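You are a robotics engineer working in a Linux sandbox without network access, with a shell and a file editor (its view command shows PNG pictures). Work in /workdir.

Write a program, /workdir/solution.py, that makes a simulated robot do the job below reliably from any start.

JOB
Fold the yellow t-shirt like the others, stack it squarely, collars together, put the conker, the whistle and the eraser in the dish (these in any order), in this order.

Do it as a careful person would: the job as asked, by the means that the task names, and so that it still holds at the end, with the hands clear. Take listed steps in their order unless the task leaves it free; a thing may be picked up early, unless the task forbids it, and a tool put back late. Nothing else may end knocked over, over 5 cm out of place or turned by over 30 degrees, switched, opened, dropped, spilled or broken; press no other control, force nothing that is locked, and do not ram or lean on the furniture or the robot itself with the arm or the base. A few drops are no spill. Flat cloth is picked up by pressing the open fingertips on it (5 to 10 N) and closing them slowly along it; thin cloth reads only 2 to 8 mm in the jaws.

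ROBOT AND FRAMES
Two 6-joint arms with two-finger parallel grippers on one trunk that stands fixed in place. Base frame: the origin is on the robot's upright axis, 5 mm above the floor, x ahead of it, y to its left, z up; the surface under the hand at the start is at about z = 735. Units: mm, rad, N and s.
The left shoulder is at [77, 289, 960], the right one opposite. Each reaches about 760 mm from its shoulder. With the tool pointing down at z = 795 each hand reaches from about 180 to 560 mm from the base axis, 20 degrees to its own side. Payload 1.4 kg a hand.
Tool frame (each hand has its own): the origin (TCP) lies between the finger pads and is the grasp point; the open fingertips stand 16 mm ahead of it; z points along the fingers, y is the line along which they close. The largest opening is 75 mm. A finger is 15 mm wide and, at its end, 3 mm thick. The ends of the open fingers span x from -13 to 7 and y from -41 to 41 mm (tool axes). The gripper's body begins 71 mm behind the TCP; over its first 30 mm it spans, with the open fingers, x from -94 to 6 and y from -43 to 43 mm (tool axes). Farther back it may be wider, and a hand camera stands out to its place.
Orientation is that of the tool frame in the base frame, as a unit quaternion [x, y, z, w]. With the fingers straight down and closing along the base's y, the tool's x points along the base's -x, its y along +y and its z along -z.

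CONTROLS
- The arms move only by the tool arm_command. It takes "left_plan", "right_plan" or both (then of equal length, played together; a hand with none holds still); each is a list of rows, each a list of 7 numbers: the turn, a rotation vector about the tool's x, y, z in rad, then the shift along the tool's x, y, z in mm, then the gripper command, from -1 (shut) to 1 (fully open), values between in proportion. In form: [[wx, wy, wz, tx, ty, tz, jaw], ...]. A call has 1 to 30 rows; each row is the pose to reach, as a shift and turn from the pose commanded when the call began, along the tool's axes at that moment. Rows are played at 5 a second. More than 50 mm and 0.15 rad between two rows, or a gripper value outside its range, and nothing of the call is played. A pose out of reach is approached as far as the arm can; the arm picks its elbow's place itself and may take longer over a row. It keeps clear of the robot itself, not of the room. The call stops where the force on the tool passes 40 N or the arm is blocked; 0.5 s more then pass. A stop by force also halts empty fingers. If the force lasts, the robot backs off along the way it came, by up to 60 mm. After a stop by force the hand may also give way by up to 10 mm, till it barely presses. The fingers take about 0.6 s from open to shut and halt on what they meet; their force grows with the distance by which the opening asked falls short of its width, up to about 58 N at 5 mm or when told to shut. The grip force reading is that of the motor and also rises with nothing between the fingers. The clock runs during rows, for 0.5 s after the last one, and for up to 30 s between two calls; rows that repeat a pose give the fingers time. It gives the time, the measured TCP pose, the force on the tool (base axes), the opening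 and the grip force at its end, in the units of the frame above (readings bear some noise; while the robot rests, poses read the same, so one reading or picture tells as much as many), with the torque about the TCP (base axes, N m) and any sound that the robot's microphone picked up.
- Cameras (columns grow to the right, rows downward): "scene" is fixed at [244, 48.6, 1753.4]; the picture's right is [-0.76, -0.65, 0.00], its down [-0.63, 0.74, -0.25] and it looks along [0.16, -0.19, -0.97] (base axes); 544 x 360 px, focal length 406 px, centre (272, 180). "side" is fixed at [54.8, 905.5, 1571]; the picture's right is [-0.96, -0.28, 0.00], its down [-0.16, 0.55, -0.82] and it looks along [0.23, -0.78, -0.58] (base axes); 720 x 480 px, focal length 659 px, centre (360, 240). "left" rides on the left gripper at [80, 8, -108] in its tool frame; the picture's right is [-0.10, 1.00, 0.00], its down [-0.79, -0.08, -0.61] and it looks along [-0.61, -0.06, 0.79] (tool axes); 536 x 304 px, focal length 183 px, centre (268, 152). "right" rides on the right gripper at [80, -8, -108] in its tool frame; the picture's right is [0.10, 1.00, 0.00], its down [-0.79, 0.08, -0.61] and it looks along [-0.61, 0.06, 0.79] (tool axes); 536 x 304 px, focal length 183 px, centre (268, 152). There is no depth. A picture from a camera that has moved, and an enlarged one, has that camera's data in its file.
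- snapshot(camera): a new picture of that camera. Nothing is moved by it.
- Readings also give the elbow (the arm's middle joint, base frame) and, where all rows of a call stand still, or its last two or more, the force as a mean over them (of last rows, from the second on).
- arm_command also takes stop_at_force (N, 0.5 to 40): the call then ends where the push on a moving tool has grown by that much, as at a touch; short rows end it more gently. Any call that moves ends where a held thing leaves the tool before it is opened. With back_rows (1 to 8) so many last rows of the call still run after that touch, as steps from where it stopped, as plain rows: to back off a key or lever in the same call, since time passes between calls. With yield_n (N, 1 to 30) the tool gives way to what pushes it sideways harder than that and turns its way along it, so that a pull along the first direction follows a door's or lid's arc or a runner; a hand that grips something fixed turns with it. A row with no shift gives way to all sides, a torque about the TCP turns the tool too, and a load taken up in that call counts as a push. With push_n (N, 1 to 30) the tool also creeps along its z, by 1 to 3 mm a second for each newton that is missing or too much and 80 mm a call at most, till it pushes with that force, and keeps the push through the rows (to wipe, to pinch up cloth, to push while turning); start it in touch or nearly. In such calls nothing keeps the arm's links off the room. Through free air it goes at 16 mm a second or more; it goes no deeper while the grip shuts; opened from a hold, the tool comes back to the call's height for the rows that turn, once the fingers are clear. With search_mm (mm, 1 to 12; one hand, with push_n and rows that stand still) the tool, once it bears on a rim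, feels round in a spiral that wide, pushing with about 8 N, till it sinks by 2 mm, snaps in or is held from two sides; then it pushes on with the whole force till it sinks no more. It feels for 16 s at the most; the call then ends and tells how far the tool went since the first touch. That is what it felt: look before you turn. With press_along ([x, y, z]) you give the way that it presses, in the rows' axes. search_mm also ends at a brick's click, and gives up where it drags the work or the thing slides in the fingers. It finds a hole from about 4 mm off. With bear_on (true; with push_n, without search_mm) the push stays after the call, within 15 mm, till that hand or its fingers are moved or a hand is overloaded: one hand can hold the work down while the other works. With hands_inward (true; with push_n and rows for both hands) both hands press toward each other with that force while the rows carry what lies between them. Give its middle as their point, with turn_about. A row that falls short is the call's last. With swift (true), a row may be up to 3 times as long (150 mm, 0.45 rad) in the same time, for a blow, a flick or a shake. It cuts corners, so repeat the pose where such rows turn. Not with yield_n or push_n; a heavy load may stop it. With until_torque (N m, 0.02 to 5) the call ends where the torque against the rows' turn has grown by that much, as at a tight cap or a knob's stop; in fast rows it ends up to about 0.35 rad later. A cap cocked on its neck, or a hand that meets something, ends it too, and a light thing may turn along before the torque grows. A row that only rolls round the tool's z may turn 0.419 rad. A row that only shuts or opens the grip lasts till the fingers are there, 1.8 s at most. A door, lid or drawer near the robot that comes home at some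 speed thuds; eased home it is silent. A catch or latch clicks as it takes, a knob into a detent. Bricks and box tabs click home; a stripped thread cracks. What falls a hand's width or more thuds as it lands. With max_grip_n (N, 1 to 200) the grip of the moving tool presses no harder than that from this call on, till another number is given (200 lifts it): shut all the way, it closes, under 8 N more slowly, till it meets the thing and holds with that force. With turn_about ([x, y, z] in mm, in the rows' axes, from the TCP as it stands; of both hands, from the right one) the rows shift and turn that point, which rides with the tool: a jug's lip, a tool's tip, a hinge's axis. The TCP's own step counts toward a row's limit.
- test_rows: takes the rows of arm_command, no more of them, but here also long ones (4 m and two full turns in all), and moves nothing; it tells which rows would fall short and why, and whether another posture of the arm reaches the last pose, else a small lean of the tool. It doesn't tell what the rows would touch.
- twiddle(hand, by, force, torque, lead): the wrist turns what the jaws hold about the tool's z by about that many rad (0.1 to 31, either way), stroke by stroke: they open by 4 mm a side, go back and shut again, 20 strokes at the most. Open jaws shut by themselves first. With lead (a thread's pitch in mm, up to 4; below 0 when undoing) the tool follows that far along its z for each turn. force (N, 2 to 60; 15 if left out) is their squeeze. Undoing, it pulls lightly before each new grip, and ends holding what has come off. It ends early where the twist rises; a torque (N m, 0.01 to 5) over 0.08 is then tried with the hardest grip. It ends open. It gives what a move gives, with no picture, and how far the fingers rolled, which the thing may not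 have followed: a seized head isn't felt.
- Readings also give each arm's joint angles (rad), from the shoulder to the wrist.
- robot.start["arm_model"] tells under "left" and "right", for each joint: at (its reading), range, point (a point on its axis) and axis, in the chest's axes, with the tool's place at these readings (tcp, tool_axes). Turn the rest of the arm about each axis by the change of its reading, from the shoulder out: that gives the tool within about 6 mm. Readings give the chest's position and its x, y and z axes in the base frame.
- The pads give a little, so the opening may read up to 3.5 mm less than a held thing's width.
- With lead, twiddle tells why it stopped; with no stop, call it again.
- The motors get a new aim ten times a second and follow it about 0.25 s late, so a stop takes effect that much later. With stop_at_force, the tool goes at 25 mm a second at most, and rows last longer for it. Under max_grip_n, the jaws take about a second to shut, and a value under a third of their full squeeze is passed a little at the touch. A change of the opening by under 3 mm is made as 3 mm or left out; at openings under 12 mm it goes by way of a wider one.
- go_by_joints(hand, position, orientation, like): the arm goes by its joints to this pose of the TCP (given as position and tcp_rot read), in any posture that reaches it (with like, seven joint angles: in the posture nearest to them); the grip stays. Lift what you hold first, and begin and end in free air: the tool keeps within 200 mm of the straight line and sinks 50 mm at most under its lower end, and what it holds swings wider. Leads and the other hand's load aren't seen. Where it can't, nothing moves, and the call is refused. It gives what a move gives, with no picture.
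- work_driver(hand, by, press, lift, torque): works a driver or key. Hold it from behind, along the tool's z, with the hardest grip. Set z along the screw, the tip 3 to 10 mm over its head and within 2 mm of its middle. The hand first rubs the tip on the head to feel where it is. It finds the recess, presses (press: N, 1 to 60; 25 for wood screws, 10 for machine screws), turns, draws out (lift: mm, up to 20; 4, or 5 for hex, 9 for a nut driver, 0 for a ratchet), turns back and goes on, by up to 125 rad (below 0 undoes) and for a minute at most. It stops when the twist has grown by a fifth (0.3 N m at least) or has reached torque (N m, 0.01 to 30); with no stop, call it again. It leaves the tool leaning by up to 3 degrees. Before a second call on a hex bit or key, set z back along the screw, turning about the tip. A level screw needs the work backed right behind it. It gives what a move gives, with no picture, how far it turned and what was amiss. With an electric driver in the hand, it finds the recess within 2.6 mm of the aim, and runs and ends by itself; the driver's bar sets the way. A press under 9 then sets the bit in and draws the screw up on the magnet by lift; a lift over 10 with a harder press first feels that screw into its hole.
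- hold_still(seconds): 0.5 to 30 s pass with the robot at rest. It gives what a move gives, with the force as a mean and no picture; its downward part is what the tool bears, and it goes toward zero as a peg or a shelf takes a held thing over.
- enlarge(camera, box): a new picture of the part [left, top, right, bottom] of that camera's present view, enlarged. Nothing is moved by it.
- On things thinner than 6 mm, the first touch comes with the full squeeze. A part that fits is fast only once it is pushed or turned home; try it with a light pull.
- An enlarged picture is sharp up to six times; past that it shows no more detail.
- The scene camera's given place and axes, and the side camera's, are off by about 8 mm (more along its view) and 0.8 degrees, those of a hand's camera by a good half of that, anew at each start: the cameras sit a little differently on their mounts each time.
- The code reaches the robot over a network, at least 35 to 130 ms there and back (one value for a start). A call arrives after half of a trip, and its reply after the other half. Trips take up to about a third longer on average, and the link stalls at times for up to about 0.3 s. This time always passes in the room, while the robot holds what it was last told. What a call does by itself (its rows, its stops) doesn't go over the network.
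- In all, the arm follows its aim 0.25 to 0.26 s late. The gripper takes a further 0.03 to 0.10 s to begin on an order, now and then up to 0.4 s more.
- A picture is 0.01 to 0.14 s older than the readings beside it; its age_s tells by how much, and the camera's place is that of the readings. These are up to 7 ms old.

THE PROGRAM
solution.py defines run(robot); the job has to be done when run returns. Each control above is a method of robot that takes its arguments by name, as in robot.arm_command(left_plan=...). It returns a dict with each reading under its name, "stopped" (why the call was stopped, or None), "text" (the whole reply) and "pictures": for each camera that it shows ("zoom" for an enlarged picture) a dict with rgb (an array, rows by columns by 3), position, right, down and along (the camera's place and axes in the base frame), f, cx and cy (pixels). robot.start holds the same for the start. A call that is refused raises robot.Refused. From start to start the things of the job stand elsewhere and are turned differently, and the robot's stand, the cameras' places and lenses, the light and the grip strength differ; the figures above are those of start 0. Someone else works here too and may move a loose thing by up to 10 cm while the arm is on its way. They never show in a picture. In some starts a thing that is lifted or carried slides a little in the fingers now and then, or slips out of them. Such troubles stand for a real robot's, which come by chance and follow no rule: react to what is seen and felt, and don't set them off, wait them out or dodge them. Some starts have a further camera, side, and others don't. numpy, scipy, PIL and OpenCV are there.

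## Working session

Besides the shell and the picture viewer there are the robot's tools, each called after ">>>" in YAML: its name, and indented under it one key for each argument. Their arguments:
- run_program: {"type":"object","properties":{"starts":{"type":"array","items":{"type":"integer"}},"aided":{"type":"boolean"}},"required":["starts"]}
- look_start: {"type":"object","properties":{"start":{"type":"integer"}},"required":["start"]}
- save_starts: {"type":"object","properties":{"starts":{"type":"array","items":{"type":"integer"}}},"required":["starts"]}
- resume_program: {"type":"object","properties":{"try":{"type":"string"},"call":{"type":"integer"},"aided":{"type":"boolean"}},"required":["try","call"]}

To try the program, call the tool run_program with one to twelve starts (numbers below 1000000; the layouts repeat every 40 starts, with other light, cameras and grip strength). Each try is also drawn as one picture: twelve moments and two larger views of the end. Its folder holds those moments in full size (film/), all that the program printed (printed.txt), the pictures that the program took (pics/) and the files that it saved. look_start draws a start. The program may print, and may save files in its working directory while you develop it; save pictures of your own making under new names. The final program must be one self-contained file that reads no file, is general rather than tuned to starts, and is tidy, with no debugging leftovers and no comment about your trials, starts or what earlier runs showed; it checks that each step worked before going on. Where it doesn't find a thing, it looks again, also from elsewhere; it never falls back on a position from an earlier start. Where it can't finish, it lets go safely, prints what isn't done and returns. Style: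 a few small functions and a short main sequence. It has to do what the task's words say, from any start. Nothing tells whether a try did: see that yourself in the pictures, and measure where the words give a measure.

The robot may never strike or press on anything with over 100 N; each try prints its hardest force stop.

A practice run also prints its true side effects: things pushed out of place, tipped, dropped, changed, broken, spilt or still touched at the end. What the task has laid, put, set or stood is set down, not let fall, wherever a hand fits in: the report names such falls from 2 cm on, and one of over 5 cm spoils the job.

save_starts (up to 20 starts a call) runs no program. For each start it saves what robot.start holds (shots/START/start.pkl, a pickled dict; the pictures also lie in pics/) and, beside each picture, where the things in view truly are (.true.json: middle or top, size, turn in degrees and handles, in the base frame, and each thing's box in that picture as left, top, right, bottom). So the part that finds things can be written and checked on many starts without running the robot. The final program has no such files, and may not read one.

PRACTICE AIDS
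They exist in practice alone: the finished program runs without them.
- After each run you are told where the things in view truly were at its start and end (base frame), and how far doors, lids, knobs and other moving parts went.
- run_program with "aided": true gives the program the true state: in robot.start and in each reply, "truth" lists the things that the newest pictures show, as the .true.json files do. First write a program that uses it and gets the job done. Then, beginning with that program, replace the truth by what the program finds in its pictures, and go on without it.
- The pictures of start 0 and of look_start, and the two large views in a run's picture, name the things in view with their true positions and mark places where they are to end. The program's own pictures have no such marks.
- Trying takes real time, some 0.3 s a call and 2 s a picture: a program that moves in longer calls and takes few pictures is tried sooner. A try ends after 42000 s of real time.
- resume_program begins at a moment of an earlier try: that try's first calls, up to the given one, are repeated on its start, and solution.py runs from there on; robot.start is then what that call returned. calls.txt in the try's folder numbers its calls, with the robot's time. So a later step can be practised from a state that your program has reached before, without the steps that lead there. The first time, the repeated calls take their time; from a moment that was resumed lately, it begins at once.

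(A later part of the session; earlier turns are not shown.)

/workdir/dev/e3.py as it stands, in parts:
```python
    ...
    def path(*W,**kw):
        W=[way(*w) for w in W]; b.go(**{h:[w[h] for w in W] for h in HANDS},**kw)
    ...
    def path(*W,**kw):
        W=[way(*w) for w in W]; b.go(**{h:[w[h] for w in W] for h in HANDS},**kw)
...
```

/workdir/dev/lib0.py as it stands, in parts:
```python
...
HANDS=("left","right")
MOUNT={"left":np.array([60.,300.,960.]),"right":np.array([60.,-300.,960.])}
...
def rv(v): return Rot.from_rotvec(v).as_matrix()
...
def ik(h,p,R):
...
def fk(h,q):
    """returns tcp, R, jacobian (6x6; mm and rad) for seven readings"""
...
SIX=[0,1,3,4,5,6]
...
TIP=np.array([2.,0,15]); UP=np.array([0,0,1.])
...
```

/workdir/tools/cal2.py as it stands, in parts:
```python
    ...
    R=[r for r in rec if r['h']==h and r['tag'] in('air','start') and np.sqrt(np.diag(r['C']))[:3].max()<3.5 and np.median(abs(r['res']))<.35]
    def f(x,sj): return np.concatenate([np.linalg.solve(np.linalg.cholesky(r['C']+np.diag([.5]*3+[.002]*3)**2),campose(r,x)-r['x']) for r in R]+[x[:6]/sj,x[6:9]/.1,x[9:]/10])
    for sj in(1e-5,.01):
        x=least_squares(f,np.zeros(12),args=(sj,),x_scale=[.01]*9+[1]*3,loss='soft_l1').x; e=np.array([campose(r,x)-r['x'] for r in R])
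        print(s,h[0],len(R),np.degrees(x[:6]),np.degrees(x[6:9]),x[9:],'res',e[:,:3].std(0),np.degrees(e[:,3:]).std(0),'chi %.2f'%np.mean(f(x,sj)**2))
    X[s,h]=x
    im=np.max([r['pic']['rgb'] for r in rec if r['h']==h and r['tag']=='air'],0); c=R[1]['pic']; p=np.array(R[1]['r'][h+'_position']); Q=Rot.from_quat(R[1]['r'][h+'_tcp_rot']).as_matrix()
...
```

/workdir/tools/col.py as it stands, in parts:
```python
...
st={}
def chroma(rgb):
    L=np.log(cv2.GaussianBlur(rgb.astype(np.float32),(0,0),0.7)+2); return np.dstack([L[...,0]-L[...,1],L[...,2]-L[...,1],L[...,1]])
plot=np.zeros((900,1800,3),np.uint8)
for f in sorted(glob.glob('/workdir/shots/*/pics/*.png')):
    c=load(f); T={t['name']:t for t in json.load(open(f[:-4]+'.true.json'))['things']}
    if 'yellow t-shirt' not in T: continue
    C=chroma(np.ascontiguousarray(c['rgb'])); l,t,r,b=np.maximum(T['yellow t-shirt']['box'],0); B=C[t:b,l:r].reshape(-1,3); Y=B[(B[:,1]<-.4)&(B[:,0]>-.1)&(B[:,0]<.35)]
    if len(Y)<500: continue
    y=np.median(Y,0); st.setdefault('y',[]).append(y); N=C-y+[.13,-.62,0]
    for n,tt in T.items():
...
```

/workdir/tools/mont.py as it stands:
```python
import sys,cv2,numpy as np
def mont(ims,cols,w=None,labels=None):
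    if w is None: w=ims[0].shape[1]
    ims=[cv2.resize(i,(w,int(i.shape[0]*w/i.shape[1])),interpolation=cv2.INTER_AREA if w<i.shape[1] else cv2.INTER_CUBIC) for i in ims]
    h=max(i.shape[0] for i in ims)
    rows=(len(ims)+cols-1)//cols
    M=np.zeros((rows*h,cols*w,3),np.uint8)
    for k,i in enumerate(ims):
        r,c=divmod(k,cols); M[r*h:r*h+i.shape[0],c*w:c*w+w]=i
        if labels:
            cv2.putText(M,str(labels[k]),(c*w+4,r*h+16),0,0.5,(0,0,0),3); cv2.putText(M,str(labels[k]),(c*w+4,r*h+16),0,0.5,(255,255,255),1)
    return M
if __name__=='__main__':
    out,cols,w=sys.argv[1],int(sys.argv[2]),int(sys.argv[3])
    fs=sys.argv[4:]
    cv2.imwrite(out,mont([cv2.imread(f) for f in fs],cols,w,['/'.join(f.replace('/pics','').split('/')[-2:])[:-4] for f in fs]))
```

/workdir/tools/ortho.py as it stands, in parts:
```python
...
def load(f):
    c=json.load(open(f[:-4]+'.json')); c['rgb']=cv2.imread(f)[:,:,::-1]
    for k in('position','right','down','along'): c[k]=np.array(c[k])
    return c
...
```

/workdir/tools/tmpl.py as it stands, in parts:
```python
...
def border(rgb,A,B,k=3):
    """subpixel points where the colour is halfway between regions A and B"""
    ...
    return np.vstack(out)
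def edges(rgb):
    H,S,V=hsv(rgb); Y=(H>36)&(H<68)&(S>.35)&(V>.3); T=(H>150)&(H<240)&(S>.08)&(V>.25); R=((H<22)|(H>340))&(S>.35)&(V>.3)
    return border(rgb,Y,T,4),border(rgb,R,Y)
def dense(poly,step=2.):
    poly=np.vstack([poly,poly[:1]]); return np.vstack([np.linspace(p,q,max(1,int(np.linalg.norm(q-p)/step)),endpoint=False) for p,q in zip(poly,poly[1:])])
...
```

View /workdir/view/a.png

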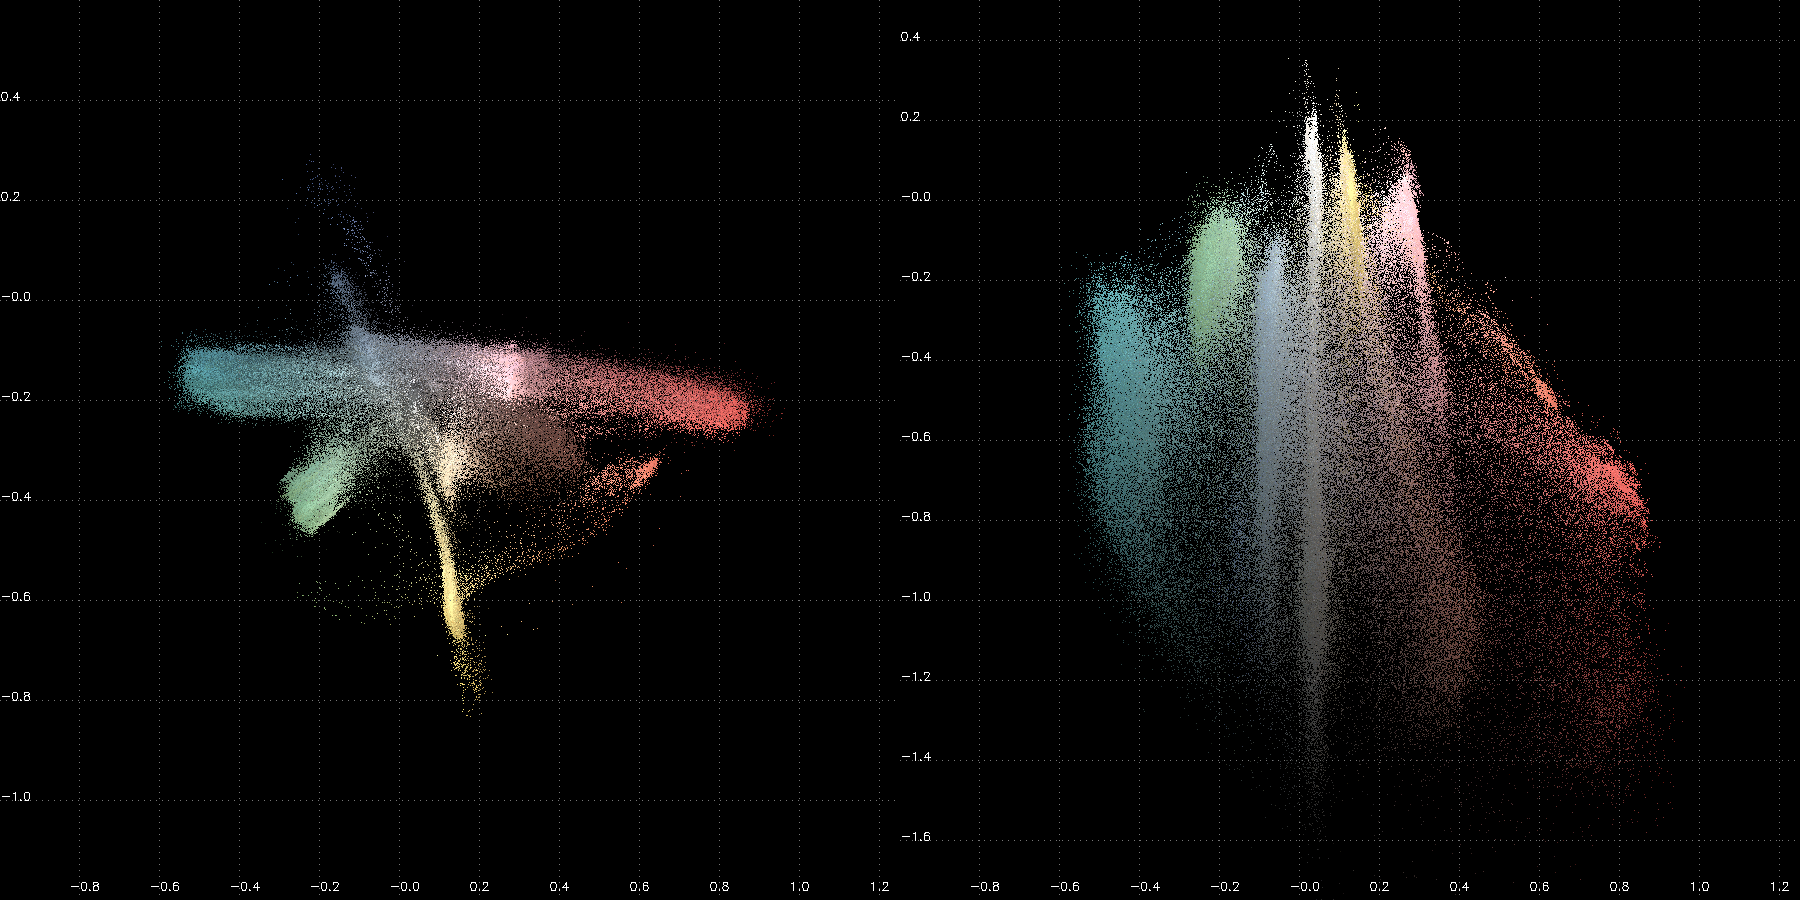

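```bash
cd /workdir/tools; python3 - <<'E'
s=open('tmpl.py').read()
a=s.index('def edges'); b=s.index('def dense')
s=s[:a]+'''def chroma(rgb):
    L=np.log(cv2.GaussianBlur(rgb.astype(np.float32),(0,0),0.8)+2); return np.dstack([L[...,0]-L[...,1],L[...,2]-L[...,1],L[...,1]])
def edges(rgb):
    C=chroma(rgb); B=C.reshape(-1,3); Y=B[(B[:,1]<-.28)&(B[:,0]>-.05)&(B[:,0]<.25)]
    if len(Y)<200: return np.zeros((0,2)),np.zeros((0,2))
    r,b,v=np.moveaxis(C-np.median(Y,0)+[.1,-.42,0],-1,0)
    Y=(b<-.3)&(abs(r-.1)<.12); T=(r<-.05)&(r>-.2)&(b>0.02)&(b<.2); R=(r>.42)&(b<-.03)
    return border(rgb,Y,T,5),border(rgb,R,Y,4)
'''+s[b:]
open('tmpl.py','w').write(s)
s=open('cal2.py').read()
s=s.replace("x[6:9]/.1,x[9:]/10","x[6:9]/.008,x[9:]/4").replace("for sj in(1e-5,.01)","for sj in(.05,)")
s=s.replace("    X[s,h]=x","    X[s,h]=x; p,Q,J=fk(h,np.array(rec[0]['r'][h+'_joint angles'])); print('      at start',p,J[:3]@x[:6],np.degrees(J[3:]@x[:6]))")
open('cal2.py','w').write(s)
E
python3 cal1.py >/dev/null; python3 cal2.py
```

```text
0 l 11 [ 1.5  0.7 -1.7  0.8  3.5 -2.1] [-0.1 -0.2  0.1] [-0.3 -2.9 -2. ] res [1.4 1.8 0.9] [0.2 0.3 0.2] chi 2.58
      at start [320.1 107.8 947.8] [4.  0.9 2. ] [ 2.9 -2.  -3.6]
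0 r 5 [ 1.1 -3.1  4.1 -3.9 -0.2  7.1] [-0.8 -0.3  0.1] [-2.7 -3.3  2.3] res [1.4 2.2 3.4] [0.2 0.3 0.2] chi 1.76
      at start [ 296.7 -143.6 1007.8] [-4.4  9.7 -3.7] [ 1.4 -2.4 -6. ]
10 l 11 [ 0.4 -1.1  1.9 -2.5  0.7 -1.9] [ 0.1 -0.2  0.1] [ 0.5 -1.9 -1.6] res [1.3 2.2 1.5] [0.3 0.3 0.2] chi 2.53
      at start [366.6 144.4 943. ] [ 1.7  0.3 -2.6] [-0.  -1.9 -2.3]
10 r 3 [-0.3  1.2 -1.7  2.3  0.9  0.1] [0.2 0.6 0. ] [-0.3 -0.5 -0.7] res [0.6 0.6 0.3] [0.1 0.1 0.3] chi 0.64
      at start [ 355.6 -236.4  943.7] [-1.2 -4.3  2. ] [-1.2  1.6 -0.4]
11 l 11 [ 0.7  2.3 -3.   2.6  1.5 -1. ] [-0.2  0.9  0.1] [-0.5 -4.5 -7.1] res [2.  2.8 1. ] [0.3 0.3 0.3] chi 4.75
      at start [389.  273.8 948.2] [1.8 0.8 0.5] [ 1.7  1.8 -1.8]
11 r 3 [-2.5  4.1 -6.5  6.9 -0.2 -3. ] [ 1.4  0.7 -0.1] [ 5.7  6.5 -2.2] res [2.7 2.4 0.3] [0.2 0.3 0.3] chi 1.82
      at start [ 271.9  -64.3 1006.8] [  8.6 -12.4   7.8] [-2.9  3.3  0.5]
13 l 11 [ 0.3 -0.7  1.1 -1.7  1.2  1.1] [ 0.   0.3 -0. ] [ 3.9 -2.5 -2.6] res [1.6 1.6 1.3] [0.3 0.3 0.3] chi 1.94
      at start [ 256.5   90.9 1012. ] [ 3.  -0.7 -2.3] [ 0.  -1.7  0.8]
13 r 5 [-0.8  3.8 -5.   5.   1.4 -3.6] [ 0.5  0.4 -0.1] [ 3.5  1.3 -4.6] res [2.1 2.3 1.3] [0.1 0.2 0.4] chi 2.56
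      at start [ 315.4 -113.3  949.5] [ 6.1 -9.3  1.6] [-3.3  2.4  2.7]
18 l 11 [ 0.5  0.1  0.4 -1.   1.  -1.3] [0.3 0.1 0. ] [ 2.7  2.2 -8.6] res [1.7 1.6 0.8] [0.3 0.3 0.3] chi 2.18
      at start [360.  166.6 949. ] [ 2.1  0.  -2.9] [ 0.7 -0.8 -1.8]
18 r 3 [-1.3  2.6 -2.9  3.3 -0.5 -4.5] [ 0.1  1.8 -0.1] [12.5  5.5 -1.9] res [2.2 2.8 2.4] [0.5 0.4 0.2] chi 3.22
      at start [ 319.5 -109.6  949. ] [ 2.5 -8.6 -0.4] [-1.3  2.7  3.2]
3 l 11 [ 0.5  2.1 -3.9  3.6  1.7 -3. ] [-0.2  0.5  0.1] [-3.5 -6.3  5.4] res [1.8 2.2 1.6] [0.3 0.3 0.3] chi 4.60
      at start [342.4 202.  957. ] [2.7 3.9 6.6] [ 2.2  1.2 -3.5]
3 r 7 [ 0.8  0.  -0.2 -1.1  1.1 -3.2] [ 0.1  1.  -0. ] [ 4.5 -0.6 11.4] res [0.6 1.  1.4] [0.2 0.1 0.2] chi 1.15
      at start [ 311.7 -117.6  957.6] [ 3.7  1.4 -0.5] [-0.3 -1.7  4. ]
7 l 10 [ 0.6  1.  -2.7  2.   1.8 -0.6] [0. 0. 0.] [-3.8 -2.3  5.9] res [1.4 1.8 1.4] [0.2 0.3 0.3] chi 2.45
      at start [324.3  77.8 949.5] [ 3.4 -0.   4.5] [ 1.7 -0.8 -1.1]
7 r 7 [ 0.2  0.5 -1.9  2.3  1.7  1.6] [-0.7  0.6  0. ] [2.2 0.7 3.5] res [1.3 2.5 1.7] [0.2 0.2 0.3] chi 3.15
      at start [ 348.  -188.3  947.8] [-0.  -2.7  5.5] [-1.9  0.4 -1.5]
9 l 11 [ 0.7 -0.2 -0.1 -0.8  1.5 -3.3] [-0.1 -0.2  0.1] [ 7.9 -3.6 -3.4] res [1.9 1.8 1.1] [0.4 0.3 0.3] chi 2.53
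      at start [ 302.3  149.  1005.4] [3.5 1.5 0.3] [ 0.8 -1.7 -4. ]
9 r 4 [-1.7  1.5 -0.4  1.5 -0.2  3. ] [-0.3 -0.   0. ] [-5.2  7.  -2. ] res [1.9 1.2 1. ] [0.  0.3 0.4] chi 0.88
      at start [ 361.8 -156.8  946.8] [-0.8 -7.8 -5.4] [-0.7  2.6 -4.7]
numpy/_core/fromnumeric.py:3860: RuntimeWarning: Mean of empty slice.
  return _methods._mean(a, axis=axis, dtype=dtype,
numpy/_core/_methods.py:144: RuntimeWarning: invalid value encountered in scalar divide
  ret = ret.dtype.type(ret / rcount)
```

View /workdir/view/a.png

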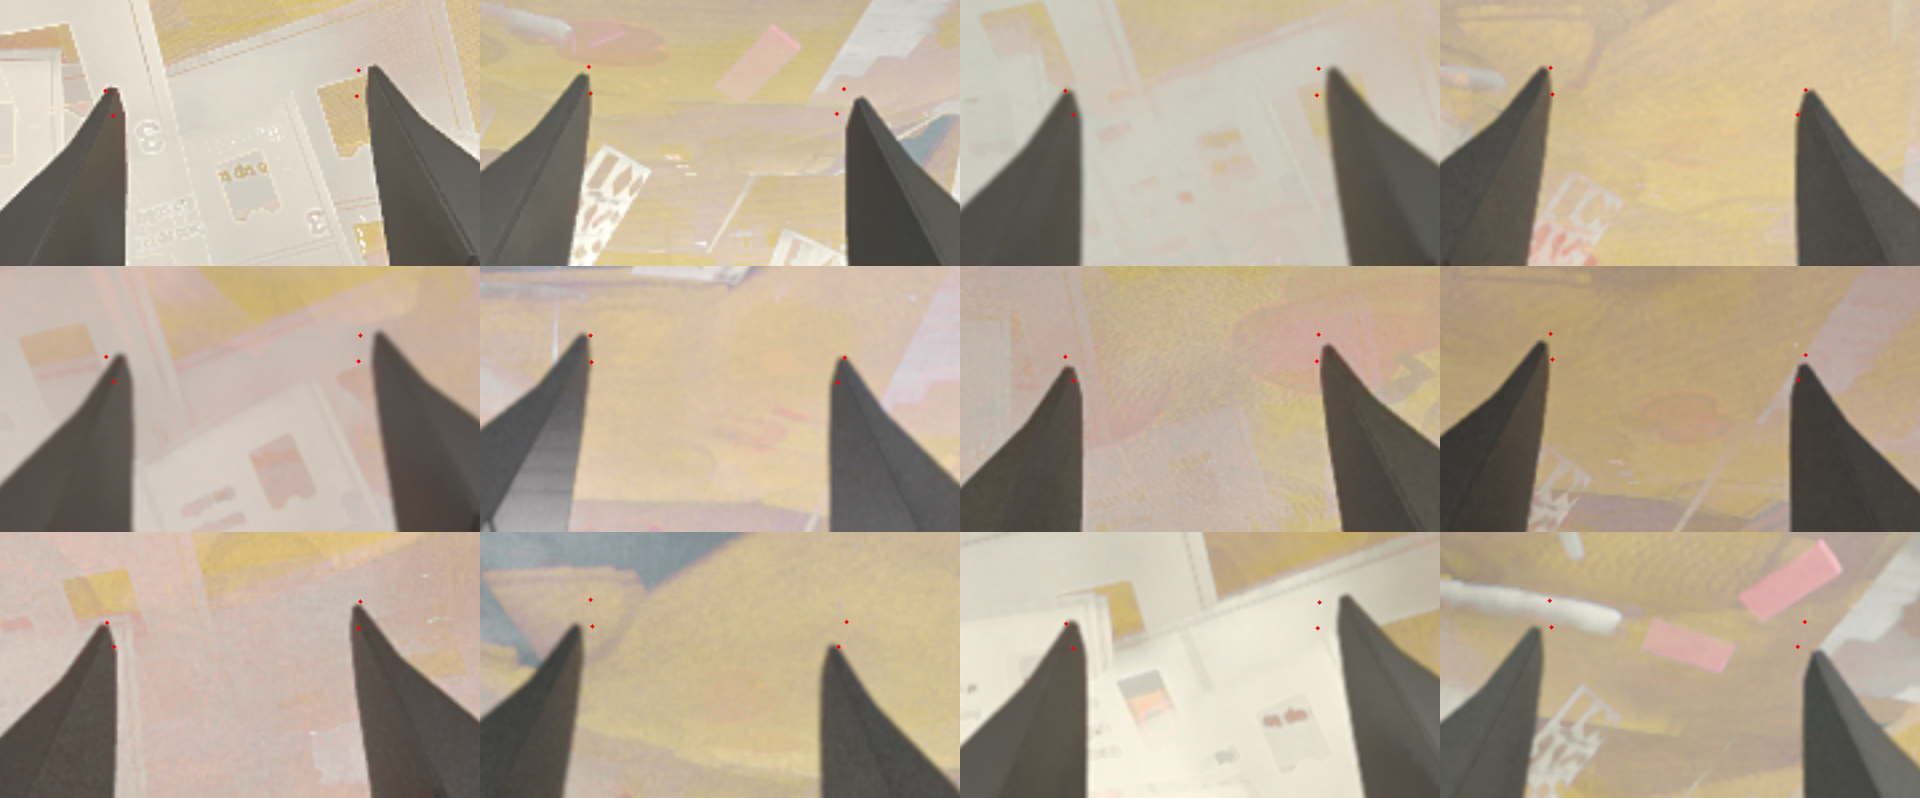

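```bash
cd /workdir/tools; cat > trk.py <<'E'
from cal1 import *
np.set_printoptions(precision=2)
for f in sorted(glob.glob('/workdir/runs/007_*/log.pkl'))[:5]:
    log=pickle.load(open(f,'rb'))
    for h in HANDS:
        E=[];S=[];G=[]
        for pl,kw,r in log:
            if h not in pl or any('out of reach' in k for k in r) or len(pl[h])<4: continue
            if pl[h][-1][0][2]<775: continue
            Q=np.array([ik(h,p,R)[0] for p,R,j in pl[h]])[:,SIX]; q=np.array(r[h+'_joint angles'])
            if abs(Q[-1]-Q[-2]).max()>1e-6: continue
            E.append(np.degrees(q[SIX]-Q[-1])); S.append(np.tanh((Q[-1]-Q[-4])/.01)); p,R,J=fk(h,q); G.append(J[2]/300)
        E,S,G=map(np.array,(E,S,G)); out=[]
        for j in range(6):
            A=np.c_[S[:,j],G[:,j]]; x=least_squares(lambda x:np.r_[A@x-E[:,j],x*.1],[0,0],loss='soft_l1',f_scale=.2).x; out.append([*x,np.median(abs(A@x-E[:,j]))])
        out=np.array(out).T; print(f[-15:-8],h[0],len(E),'fric',out[0],'grav',out[1],'res',out[2])
d=pickle.load(open('/workdir/runs/007_start3/cal.pkl','rb'))
np.set_printoptions(precision=1)
for r in d['rec']:
    if r['tag'][:3] in('tou','hov'):
        h=r['h']; p=np.array(r['r'][h+'_position']); R=Rot.from_quat(r['r'][h+'_tcp_rot']).as_matrix(); c=r['cmd'][0]+r['cmd'][1]@TIP
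        print(h[0],r['tag'].ljust(9),p+R@TIP-c,'z %.1f'%(p+R@TIP)[2],r['r'][h+'_ft_force'],np.degrees(np.array(r['r'][h+'_joint angles'])-ik(h,*r['cmd'])[0])[SIX])
print([ (j['range']) for j in d['start']['arm_model']['left']['joints']] if 'joints' in d['start']['arm_model']['left'] else d['start']['arm_model']['left'])
E
python3 trk.py
```

```text
_start0 l 18 fric [-0.19 -0.94 -0.5  -0.59 -0.61 -0.32] grav [ 0.   -0.01 -0.24  0.29  0.61 -0.03] res [0.08 0.17 0.34 0.28 0.16 0.13]
_start0 r 18 fric [-0.22 -0.74 -0.54 -0.64 -0.44 -0.37] grav [ 0.   -0.17 -0.04 -0.38  0.12  0.04] res [0.1  0.14 0.22 0.24 0.12 0.18]
start10 l 18 fric [-0.22 -1.06 -0.32 -0.72 -0.52 -0.45] grav [ 0.   -0.06 -0.11  0.16  0.27 -0.13] res [0.13 0.28 0.46 0.27 0.05 0.17]
start10 r 18 fric [-0.17 -0.89 -0.54 -0.4  -0.46 -0.43] grav [ 0.   -0.06 -0.11  0.3   0.77 -0.05] res [0.08 0.2  0.48 0.25 0.1  0.16]
start11 l 18 fric [-0.23 -0.88 -0.64 -0.67 -0.44 -0.46] grav [ 0.    0.01 -0.08  0.24  1.38  0.03] res [0.1  0.21 0.32 0.27 0.23 0.12]
start11 r 18 fric [-0.2  -0.87 -0.79 -0.79 -0.43 -0.43] grav [ 0.   -0.08 -0.09  0.1  -0.39 -0.06] res [0.11 0.25 0.3  0.27 0.1  0.13]
start13 l 18 fric [-0.26 -0.81 -0.64 -0.47 -0.38 -0.24] grav [ 0.   -0.06  0.03 -0.44  0.15  0.03] res [0.1  0.21 0.21 0.27 0.09 0.08]
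start13 r 18 fric [-0.19 -1.06 -0.41 -0.54 -0.47 -0.44] grav [ 0.   -0.11 -0.07 -0.35 -0.33  0.07] res [0.06 0.21 0.25 0.24 0.2  0.13]
start18 l 18 fric [-0.23 -0.93 -0.68 -0.62 -0.47 -0.48] grav [ 0.   -0.03 -0.1   0.09  0.99  0.11] res [0.11 0.22 0.14 0.18 0.15 0.04]
start18 r 18 fric [-0.27 -0.9  -0.43 -0.59 -0.48 -0.3 ] grav [ 0.   -0.08 -0.22  0.28 -0.33  0.12] res [0.09 0.21 0.19 0.21 0.12 0.1 ]
l hover     [ 2.6 -2.8  7.2] z 776.2 [-0.5, 0.1, 2.2] [ 0.2 -1.1  0.2  0.3 -0.7  0.3]
l touch12   [ 2.8 -2.6  7.2] z 763.2 [1.0, -0.1, 2.1] [ 0.2 -0.9 -0.1  0.4 -0.7  0.3]
l touch6    [ 3.  -2.5  8.4] z 758.4 [0.5, 0.0, 2.3] [ 0.  -1.1 -0.2  0.7 -0.7  0.3]
l touch0    [ 3.  -2.2  7.7] z 751.7 [0.6, 0.4, 2.2] [ 0.  -1.  -0.2  0.6 -0.7  0.3]
l touch-6   [ 3.5 -2.   7.9] z 745.9 [2.0, 0.9, 1.8] [ 0.  -1.  -0.1  0.5 -0.7  0.3]
l touch-12  [ 3.3 -2.  12.6] z 744.6 [-1.7, -1.1, 5.5] [ 0.  -1.5 -0.3  1.2 -0.7  0.3]
l touch-18  [ 3.3 -1.9 18.3] z 744.3 [-2.6, -2.0, 5.8] [ 0.  -2.2 -0.4  2.  -0.7  0.3]
l touch-24  [ 3.6 -2.  23.5] z 743.5 [-3.3, -1.7, 8.7] [ 0.2 -2.9 -0.5  2.8 -0.7  0.3]
l hover     [3.  1.6 8. ] z 777.0 [0.0, -0.3, 1.3] [ 0.2 -0.8 -0.8  1.1  0.5 -0.5]
l touch12   [3.6 2.  8. ] z 764.0 [1.1, -1.3, 2.2] [ 0.2 -0.7 -1.   1.3  0.5 -0.5]
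l touch6    [2.9 1.7 7.9] z 757.9 [0.6, -1.5, 2.3] [ 0.2 -0.7 -0.8  1.1  0.5 -0.5]
l touch0    [3.3 2.  8.3] z 752.3 [0.8, -0.7, 2.4] [ 0.1 -0.8 -1.   1.3  0.5 -0.5]
l touch-6   [ 3.3  1.8 13.8] z 751.8 [-2.8, -0.3, 5.1] [ 0.2 -1.6 -1.   2.2  0.5 -0.5]
l touch-12  [ 3.3  1.9 19.4] z 751.4 [-4.1, -0.8, 10.0] [ 0.2 -2.5 -1.1  3.2  0.5 -0.5]
l touch-18  [ 3.3  1.8 24.9] z 750.9 [-4.9, -1.2, 12.2] [ 0.2 -3.3 -1.1  4.1  0.5 -0.5]
l touch-24  [ 3.2  2.1 30.2] z 750.2 [-7.0, -3.2, 15.3] [ 0.2 -4.1 -1.1  4.9  0.5 -0.5]
r hover     [ 0.8  1.6 10.5] z 779.5 [1.1, 0.8, 1.5] [ 0.1 -1.1  0.   0.5  0.4  0.1]
r touch12   [ 2.6  2.3 12. ] z 768.0 [0.0, 0.4, 1.7] [ 0.1 -1.  -0.6  0.8  0.4  0.1]
r touch6    [ 2.   2.1 11.3] z 761.3 [0.0, 0.1, 0.1] [ 0.1 -1.1 -0.2  0.6  0.4  0.1]
r touch0    [ 1.7  1.9 10.1] z 754.1 [0.9, 0.6, 1.9] [ 0.1 -1.1 -0.   0.5  0.4  0.1]
r touch-6   [ 1.3  1.9 10.3] z 748.3 [-2.3, -1.1, 2.1] [ 0.1 -1.  -0.4  0.7  0.4  0.1]
r touch-12  [ 1.9  2.5 15.2] z 747.2 [-0.7, -1.0, 3.6] [ 0.2 -1.6 -0.3  1.   0.4  0.2]
r touch-18  [ 1.9  2.5 20.9] z 746.9 [-2.3, -1.5, 4.9] [ 0.2 -2.2 -0.5  1.7  0.4  0.2]
r touch-24  [ 2.   2.4 26.5] z 746.5 [-4.2, -2.9, 6.6] [ 0.2 -2.7 -0.6  2.5  0.4  0.2]
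r hover     [ 3.7  3.7 15. ] z 784.0 [-0.7, 0.7, 1.2] [ 0.2 -1.3 -0.7  0.7  0.6  0.4]
r touch12   [ 1.2  2.4 10.4] z 766.4 [0.6, 0.7, 1.3] [ 0.2 -0.9 -0.6  1.   0.6  0.4]
r touch6    [ 2.4  3.1 11.7] z 761.7 [0.4, 0.9, 1.8] [ 0.2 -0.9 -0.9  1.1  0.6  0.4]
r touch0    [ 2.4  2.9 11.6] z 755.6 [3.2, 3.2, 1.3] [ 0.2 -1.  -0.8  1.   0.6  0.4]
r touch-6   [ 1.2  1.6 10. ] z 748.0 [0.8, 1.1, 0.6] [ 0.2 -1.1 -0.3  0.9  0.6  0.3]
r touch-12  [ 1.2  2.  15.6] z 747.6 [-1.5, -0.5, 3.2] [ 0.2 -1.6 -0.4  1.6  0.6  0.4]
r touch-18  [ 1.2  2.  21.2] z 747.2 [-4.6, -1.8, 5.0] [ 0.2 -2.2 -0.5  2.3  0.6  0.4]
r touch-24  [ 1.1  1.9 26.9] z 746.9 [-2.7, -1.2, 7.5] [ 0.1 -2.9 -0.5  2.9  0.3  0.4]
{'at': [0.29479, 0.2522, 0.0, 1.62787, 1.24704, 1.5776, 0.29653], 'range': [[-2.58309, 3.01942], [-1.53589, 2.05949], [0.0, 0.0], [0.03491, 3.05433], [-1.53589, 1.53589], [0.03491, 3.10669], [-2.05949, 2.05949]], 'point': [[60.0, 300.0, -40.9], [79.1, 294.2, 0.0], [79.1, 294.2, 0.0], [142.2, 275.0, 255.6], [383.0, 201.9, 238.2], [421.8, 190.2, 164.8], [384.5, 201.7, 128.9]], 'axis': [[0.0, 0.0, -1.0], [0.2905, 0.9569, 0.0], [0.0, 0.0, 0.0], [0.2905, 0.9569, 0.0], [0.2905, 0.9569, 0.0], [0.9568, -0.2905, 0.0144], [-0.0157, -0.0023, 0.9999]], 'slides': [False, False, False, False, False, False, False], 'tcp': [342.6, 201.9, -2.7], 'tool_axes': [[-0.9999, -0.0018, -0.0157], [-0.0018, 1.0, 0.0023], [0.0157, 0.0023, -0.9999]]}
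```

```bash
cd /workdir/tools; cat > coll.py <<'E'
from cal1 import *
import re,collections
def cases():
  for f in sorted(glob.glob('/workdir/runs/007_*/tests.pkl')):
    for k,(pl,r) in enumerate(pickle.load(open(f,'rb'))):
        if 'refused' in r: continue
        end={};why=None;skip=False
        for h in pl:
            t=r.get(h+' hand would fall short'); (p0,R0,_),(p1,R1,_)=pl[h]; end[h]=(p1,R1)
            if t:
                m=re.match(r'row 2 \(row 2: (.*?); short by ([\d.]+) mm and ([\d.]+) rad',t)
                if not m: skip=True; continue
                why=m[1]; L=np.linalg.norm(p1-p0); w=Rot.from_matrix(R1@R0.T).as_rotvec(); W=np.linalg.norm(w)
                fr=float(m[3])/W if W>.5 else float(m[2])/max(L,1e-6) if L>1 else 0
                end[h]=(p1-fr*(p1-p0),rv(-fr*w)@R1)
        if not skip: yield k%4,why,end
if __name__=='__main__':
  C=list(cases()); print(collections.Counter((m,w) for m,w,e in C)); np.set_printoptions(precision=2)
  for key in sorted({w for m,w,e in C if w and 'meet' not in w}):
    v=[np.r_[ik(h,*e[h])[0][SIX],ik(h,*e[h])[1]] for m,w,e in C if w==key and len(e)==1 for h in e]
    if v: j=int(key[6])-1 if key.startswith('joint') else 6; print(key,np.percentile(np.array(v)[:,j],[0,10,30,50,70,90,100]))
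E
python3 coll.py
```

```text
Counter({(2, "the arm would meet the robot's body"): 185, (1, None): 185, (0, None): 128, (0, 'the arm would meet the other arm'): 89, (3, 'the arm is stretched'): 88, (3, 'joint 4 at its end (1 is at the shoulder)'): 79, (1, 'the arm would meet the other arm'): 55, (2, None): 55, (3, "the arm can't take that pose from this posture"): 35, (3, None): 30, (3, 'joint 6 at its end (1 is at the shoulder)'): 5, (3, 'joint 5 at its end (1 is at the shoulder)'): 1, (3, 'joint 4, 5 at its end (1 is at the shoulder)'): 1, (0, "the arm would meet the robot's body"): 1, (3, 'joint 4, 6 at its end (1 is at the shoulder)'): 1})
joint 4 at its end (1 is at the shoulder) [-2.19 -1.63 -1.53 -1.2   1.51  1.57  1.74]
joint 4, 5 at its end (1 is at the shoulder) [-2.36 -2.36 -2.36 -2.36 -2.36 -2.36 -2.36]
joint 4, 6 at its end (1 is at the shoulder) [1.59 1.59 1.59 1.59 1.59 1.59 1.59]
joint 5 at its end (1 is at the shoulder) [3.1 3.1 3.1 3.1 3.1 3.1 3.1]
joint 6 at its end (1 is at the shoulder) [-2.1  -2.08 -1.23  2.06  2.06  2.07  2.07]
the arm can't take that pose from this posture [487.75 508.81 514.58 515.72 516.26 516.9  517.59]
the arm is stretched [512.13 514.44 515.37 515.87 516.33 517.21 518.  ]
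```

```bash
cd /workdir/tools; cat > coll2.py <<'E'
from coll import *
def frames(h,q):
    s=-1 if h=="left" else 1
    steps=[([0,0,0],[0,0,s],q[0]),([20,0,0],[0,1,0],q[1]),([0,0,264],[0,1,0],q[3]-np.pi/2),([245,0,60],[0,1,0],q[4]),([74,0,0],[0,0,-s],q[5]-np.pi/2),([0,0,0],[s,0,0],q[6])]
    p=MOUNT[h].copy();R=np.eye(3);F=[]
    for t,a,v in steps:
        p=p+R@t; R=R@rv(np.array(a)*v); F.append((p,R))
    F.append((p+R@[166.3,0,-44],R@np.array([[0,0,1],[0,1,0],[-1,0,0.]]))); return F
# frame, from, to, radius
CAP=[(1,[0,0,0],[0,0,264],42),(2,[0,0,0],[60,0,60],42),(2,[60,0,60],[245,0,60],36),(3,[0,0,0],[74,0,60],36),(3,[74,0,70],[74,0,0],36),(6,[-44,0,-185],[-44,0,-100],36),(6,[-80,-30,-86],[-80,30,-86],18),(6,[-8,-30,-86],[-8,30,-86],18),(6,[-30,0,-70],[-3,0,5],14),(6,[0,0,-115],[80,0,-115],20)]
X0=np.array([[*a,*b,r] for f,a,b,r in CAP],float); FR=[c[0] for c in CAP]; TT=np.linspace(0,1,7)
def pts(Fp,FRm,X):
    L=X[:,None,:3]+TT[None,:,None]*(X[:,3:6]-X[:,:3])[:,None]
    return (Fp[:,FR][:,:,None]+np.einsum('ncij,ckj->ncki',FRm[:,FR],L)).reshape(len(Fp),-1,3),np.repeat(X[:,6],len(TT))
def pack(L): return np.array([[p for p,R in F] for F in L]),np.array([[R for p,R in F] for F in L])
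def armgap(A,B,X):
    (a,r),(b,_)=pts(*A,X),pts(*B,X); d=np.sqrt((a*a).sum(-1)[:,:,None]+(b*b).sum(-1)[:,None]-2*a@b.transpose(0,2,1))-r[:,None]-r
    return d.reshape(len(a),-1).min(1)
def bodygap(A,X,box):
    a,r=pts(*A,X); a=a[:,14:]; r=r[14:]
    dx=a[...,0]-box[0]; dz=np.maximum(a[...,2]-box[2],box[1]-a[...,2])
    return (np.hypot(np.maximum(dx,0),np.maximum(dz,0))+np.minimum(np.maximum(dx,dz),0)-r).min(1)
if __name__=='__main__':
    C=list(cases()); two=[(w,e) for m,w,e in C if m<2 and (w is None or 'other' in w)]; one=[(w,e) for m,w,e in C if m==2]
    A,B=[pack([frames(h,ik(h,*e[h])[0]) for w,e in two]) for h in HANDS]; O=pack([frames(h,ik(h,*e[h])[0]) for w,e in one for h in e])
    hit2=np.array([w is not None for w,e in two]); hit1=np.array([w is not None for w,e in one])
    def f(x):
        X=X0+x[:-3].reshape(-1,7); g=armgap(A,B,X); k=bodygap(O,X,x[-3:]+[160,830,900])
        return np.r_[np.where(hit2,g,np.minimum(g,0)),np.where(hit1,k,np.minimum(k,0)),x*.25]
    x=least_squares(f,np.zeros(X0.size+3),loss='soft_l1',f_scale=4,max_nfev=25).x; r=f(x)
    print(X0+x[:-3].reshape(-1,7),x[-3:]+[160,830,900]); print(np.percentile(r[:len(two)][hit2],[0,5,50,95,100]),np.percentile(r[len(two):len(two)+len(one)][hit1],[0,5,50,95,100]),r[:len(two)][~hit2].min())
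    pickle.dump((X0+x[:-3].reshape(-1,7),x[-3:]+[160,830,900]),open('/workdir/tools/coll.pkl','wb'))
E
time python3 coll2.py
```

```text
[[  -6.7   16.1   -0.7    6.2  -14.5  260.5   53.8]
 [  -2.6    3.3    1.5   33.8  -34.7   54.4   62. ]
 [  61.8  -12.6   69.1  243.7    0.5   53.9   42.2]
 [   5.4    5.2   -5.4   66.7   -0.    55.8   33.1]
 [  83.9   -1.5   67.8   77.5    3.6    6.    20.5]
 [ -44.4   -0.  -184.7  -42.1   -0.7 -109.5   13. ]
 [ -60.1  -42.9  -77.4  -86.3   46.   -55.9    3. ]
 [  -9.8  -28.2  -84.2   -9.2   38.1  -65.6    8. ]
 [  -0.7  -47.4  -68.    -0.2   26.1    3.2   -2.7]
 [  12.9    2.4 -138.8   91.8   -0.4 -128.5  -10.4]] [183.2 796.3 890.2]
[-11.3  -3.5   0.5   5.6  17.6] [-14.6  -6.7  -0.1  19.9  61. ] -6.591314723853436
real	0m38.628s
user	0m35.112s
sys	0m5.626s
```

```bash
cd /workdir/tools; cat > /tmp/c.py <<'E'
import sys; sys.path.insert(0,'/workdir/tools')
from coll2 import *
C=[(w,e) for m,w,e in cases() if m==2]; rows=[]
for w,e in C:
    for h,(p,R) in e.items():
        yaw=np.degrees(np.arctan2(-R[1,0],-R[0,0])); tilt=np.degrees(np.arcsin(-R[2,0])); F=frames(h,ik(h,p,R)[0])
        rows.append((w is not None,int(p[2]),int(p[0]),int(p[1]),int(yaw),int(tilt),h[0],(p+R@[80,0,-108])[[0,2]].astype(int),F[4][0][[0,2]].astype(int),F[3][0][[0,2]].astype(int)))
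for r in sorted([r for r in rows if r[1]<775],key=lambda r:abs(r[4]))[::2]: print(*r)
E
python3 /tmp/c.py
```

```text
True 751 317 59 0 33 l [190 797] [261 914] [243 982]
False 758 173 -63 0 -5 r [104 874] [233 919] [236 993]
False 750 174 210 1 -11 l [118 872] [251 904] [263 976]
True 749 301 -36 -2 19 l [190 824] [286 921] [278 993]
True 745 313 -93 -3 41 r [182 772] [235 898] [213 964]
True 750 296 -62 -5 46 r [163 765] [205 896] [190 963]
True 758 310 93 -7 26 l [191 818] [274 926] [253 995]
True 748 263 -164 -7 2 r [179 852] [300 916] [297 989]
True 742 289 -145 8 47 l [157 756] [197 887] [194 960]
True 745 303 -101 -10 24 l [188 811] [276 915] [266 986]
True 748 314 -32 10 37 r [187 785] [249 906] [227 971]
False 749 175 123 11 -14 l [125 873] [257 899] [266 972]
True 750 289 43 -14 12 r [191 838] [296 921] [293 995]
False 749 175 178 14 -12 l [121 871] [251 902] [261 975]
True 748 269 244 -16 4 l [184 848] [297 917] [291 991]
True 746 269 -298 18 4 r [185 847] [298 915] [292 989]
True 749 288 211 22 46 r [164 765] [204 896] [192 957]
True 747 306 215 24 29 l [194 801] [266 913] [243 982]
True 750 192 198 25 -5 l [129 865] [244 912] [248 986]
True 750 291 105 26 23 r [187 817] [267 920] [256 990]
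True 765 308 41 27 32 l [196 813] [261 929] [ 257 1003]
True 749 193 62 -29 -8 l [137 867] [252 907] [257 981]
True 747 293 220 30 42 r [180 773] [225 900] [211 961]
True 759 200 101 -30 -1 l [133 869] [241 924] [243 998]
True 759 246 -35 -32 4 l [171 860] [272 928] [ 269 1002]
True 749 294 -201 -35 26 r [196 810] [265 917] [252 990]
True 755 273 -58 36 46 r [166 772] [201 902] [169 954]
True 751 267 206 37 8 l [193 846] [283 921] [278 995]
True 758 279 124 41 20 l [194 832] [267 929] [ 264 1003]
True 761 204 51 -42 -7 r [156 879] [253 920] [252 994]
True 766 236 -216 43 7 r [168 862] [252 936] [ 244 1010]
True 748 270 -83 44 30 r [183 801] [238 914] [212 978]
True 750 223 4 -46 0 l [170 860] [255 916] [255 990]
True 759 261 147 -47 27 l [181 819] [237 927] [210 993]
True 750 260 -39 -48 24 l [181 815] [241 920] [226 987]
True 750 253 38 -50 21 l [180 821] [240 921] [224 990]
True 758 259 -194 -56 23 r [195 826] [245 928] [ 246 1002]
True 750 248 134 57 11 l [193 839] [253 921] [254 995]
True 742 237 34 -59 48 l [170 753] [189 885] [157 933]
True 746 238 -190 -62 11 r [192 835] [242 917] [243 991]
True 749 240 -213 -62 36 l [181 788] [211 909] [197 968]
True 750 228 -31 64 10 r [186 841] [234 921] [227 994]
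True 750 216 -283 -65 -14 r [195 874] [250 900] [262 973]
True 749 238 -134 -66 34 l [188 794] [216 911] [200 973]
True 750 234 252 67 20 l [192 824] [228 921] [227 995]
True 743 236 9 -68 39 l [187 777] [209 900] [184 958]
True 745 221 -252 69 -9 r [200 865] [247 901] [255 974]
True 749 234 -8 69 24 r [193 814] [224 918] [208 986]
True 748 236 -173 -73 42 l [198 774] [213 901] [195 956]
True 747 230 -21 74 21 r [199 819] [224 918] [211 987]
True 767 229 206 -77 16 l [206 848] [228 939] [ 216 1011]
True 749 225 -71 78 -8 r [212 867] [239 907] [244 981]
True 750 228 240 82 16 l [215 832] [228 922] [232 996]
True 768 230 58 -85 40 l [220 799] [224 923] [196 986]
True 745 231 -55 -92 21 l [235 815] [231 916] [220 986]
True 773 231 283 -93 23 l [239 840] [233 943] [ 237 1017]
True 750 237 -239 95 -8 r [243 868] [231 908] [235 982]
True 746 237 53 96 10 r [248 837] [235 917] [230 990]
True 749 234 131 99 33 r [253 794] [242 912] [227 977]
```

```bash
cd /workdir; grep -a -B3 -A3 "RESYNC\|refused" runs/007_start*/out.txt | cut -c1-250 | head -30; grep -a -c . runs/007_start0/out.txt; sed -n 1,12p runs/007_start0/calls.txt | cut -c1-160; tail -3 runs/007_start0/calls.txt | cut -c1-160;  tail -2 runs/007_start0/out.txt | cut -c1-160; grep -a -A3 -B12 "PINCH 75 10\|PINCH 25 12 {'right': 16" runs/006_start169/printed.txt | cut -c1-330 | head -24
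```

```text
runs/007_start9/out.txt-[71.8 rt79] right n=4 cmd [256.7 179.4 795.8] err [ 1.3 -1.5  9.3] rot [0.7 0.1 0.4] F [0.2, -0.6, 1.7] gap 75.0 0.0  
runs/007_start9/out.txt-[73.2 rt80] right n=6 cmd [279.3 140.7 805.8] err [ -8.4  14.8 -11. ] rot [-0.6  0.5 18.2] F [1.6, 3.5, -1.0] gap 75.0 0.0  
runs/007_start9/out.txt-    {'right hand out of reach, approached as far as the arm can': "row 4 (row 4: the arm would meet the robot's body; short by 9.0 mm and 0.157 rad)"}
runs/007_start9/out.txt:RESYNC clock: 74.0
runs/007_start9/out.txt-left_position: [131.6, 614.1, 1008.5]
runs/007_start9/out.txt-left_tcp_rot: [-0.616, 0.769, 0.105, 0.131]
runs/007_start9/out.txt-left_ft_force: [-0.6, -3.0, -1.5]
73
1 0.1 s snapshot
2 0.2 s snapshot
3 3.8 s arm_command
4 3.9 s snapshot
5 4.0 s snapshot
6 4.1 s enlarge
7 6.9 s arm_command
8 8.7 s arm_command
9 8.8 s snapshot
10 10.7 s arm_command
11 10.8 s snapshot
12 12.9 s arm_command
251 139.7 s test_rows
252 139.8 s test_rows
253 139.9 s test_rows
[127.7 rt154] left n=10 cmd [ 350.  330. 1010.] err [-5.2  1.3 -1.9] rot [-0.5  0.5  0.5] F [-4.7, -0.8, -3.2] gap 75.0 0.0  
[127.7 rt154] right n=10 cmd [ 350. -330. 1010.] err [-4.5  1.3 -2.2] rot [0.4 0.6 0.3] F [0.6, -0.8, 0.3] gap 75.0 0.0  
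[1.8 rt2] right n=7 cmd [263.6 210.4 804.7] err [ -0.5 -64.4  41.8] rot [-1.2  5.1 -8.8] F [-4.3, -9.1, -0.8] gap 75.0 0.1  
    {'left hand out of reach, approached as far as the arm can': 'row 6 (row 6: the arm would meet the other arm; short by 26.0 mm and 0.035 rad)', 'right hand out of reach, approached as far as the arm can': 'row 6 (row 6: the arm would meet the other arm; short by 24.0 mm and 0.052 rad)'}
[3.6 rt3] left n=8 cmd [581.2 193.8 707.5] err [-43.6   1.8  66.9] rot [-0.7  0.8  1. ] F [2.9, -1.3, 1.1] gap 75.0 0.0  
[3.6 rt3] right n=8 cmd [249.  176.8 715.1] err [  3.6 -42.6  70.2] rot [ 2.8  2.  -8.8] F [-0.3, 0.8, 1.9] gap 75.0 0.0  
    {'right hand out of reach, approached as far as the arm can': "row 6 (row 6: the arm would meet the robot's body; short by 3.0 mm and 0.0 rad)"}
   tip err right [-12.3 -77.6  25.2]
   tip err left [-90.6  10.7  14.4]
[4.9 rt5] right n=7 cmd [227.1 205.9 712.3] err [ 16.5 -61.5  69.2] rot [ 2.7  2.5 -8.4] F [-4.6, -11.2, 0.5] gap 37.1 0.2  
[4.9 rt5] left n=7 cmd [583.5 228.6 708. ] err [-46.1 -14.4  63.8] rot [0.2 1.5 1.2] F [-0.4, -1.4, 1.8] gap 37.1 0.0  
    {'right hand out of reach, approached as far as the arm can': "row 3 (row 3: the arm would meet the robot's body; short by 5.0 mm and 0.0 rad)"}
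   tip err right [  2.7 -96.2  21.4]
   tip err left [-93.9  -8.   11.8]
PINCH 75 10 {'right': 37.1, 'left': 37.1}
[6.8 rt12] left n=11 cmd [636.  356.3 915.8] err [-53.6 -98.6 -32. ] rot [0.8 9.7 1.2] F [-1.2, 0.3, -3.0] gap 0.0 44.3  
[6.8 rt12] right n=11 cmd [237.8 366.3 908.8] err [  24.5 -166.8  -43.2] rot [-20.1  31.6  -7.8] F [3.3, 9.4, -1.5] gap 0.0 44.0  
    {'right hand out of reach, approached as far as the arm can': 'row 6 (row 6: the arm would meet the other arm; short by 24.0 mm and 0.07 rad)'}
--
[16.0 rt27] right n=15 cmd [268.4 264.4 803.7] err [ -32.1 -163.    29.9] rot [  6.6   1.3 -34.9] F [-0.3, 0.1, 1.0] gap 51.8 0.2  
    {'right hand out of reach, approached as far as the arm can': "row 8 (row 8: the arm would meet the robot's body; short by 48.0 mm and 0.087 rad)"}
[17.3 rt28] left n=9 cmd [584.8 247.5 708.1] err [-71.6  87.5 144.8] rot [-0.5 -7.3  8.8] F [-0.5, 0.5, 1.6] gap 75.0 0.1  
[17.3 rt28] right n=9 cmd [249.6 213.5 697.8] err [ -14.  -112.3  134.1] rot [ 16.4  -6.5 -35.2] F [-0.9, -3.7, 0.8] gap 74.8 0.1  
    {'right hand out of reach, approached as far as the arm can': "row 1 (row 1: the arm would meet the robot's body; short by 14.0 mm and 0.0 rad)"}
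   tip err right [ -29.6 -164.    73.8]
   tip err left [-117.4   92.5   93.3]
```

```bash
cd /workdir/tools; python3 - <<'E'
s=open('coll2.py').read()
a=s.index('CAP='); b=s.index('X0=')
s=s[:a]+"CAP=[(1,[0,0,0],[0,0,264],48),(2,[0,0,0],[60,0,60],50),(2,[60,0,60],[245,0,60],40),(3,[0,0,0],[70,0,55],36),(3,[74,0,70],[74,0,0],34),(6,[-44,0,-185],[-44,0,-100],34),(6,[-80,-45,-86],[-80,45,-86],18),(6,[-8,-45,-86],[-8,45,-86],18),(6,[-30,0,-70],[-3,0,5],20),(6,[0,0,-115],[85,0,-115],25)]\n"+s[b:]
s=s.replace('[160,830,900]','[168,790,845]').replace('x*.25','x*.4')
open('coll2.py','w').write(s)
E
time python3 coll2.py
```

```text
[[  -5.1    9.1    0.8   10.5  -14.6  264.7   53. ]
 [  -8.3   -4.5    3.7   33.   -36.6   51.8   62.1]
 [  60.7  -12.5   62.4  242.4   -1.3   53.    41.8]
 [   1.     3.5   -2.1   78.2    3.8   55.    30.3]
 [  61.2   -2.    55.1   67.9   -0.2   24.9   29.4]
 [ -44.5    1.3 -184.4  -47.2   -8.8 -105.6    9.9]
 [ -71.   -45.6  -73.7  -84.6   44.8  -57.1    3.1]
 [  -1.3  -43.3  -62.6   -5.2   44.8  -71.6    1. ]
 [ -35.9  -15.5  -74.3   -2.8    9.2  -10.7   12.1]
 [   6.5    1.3 -119.8   91.3    1.2 -123.1   -7.9]] [182.9 783.2 881.6]
[-7.7 -2.8  0.8  7.1 15.7] [-17.1  -7.   -0.3  18.8  65.5] -9.819314208373427
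real	0m34.633s
user	0m31.749s
sys	0m5.414s
```

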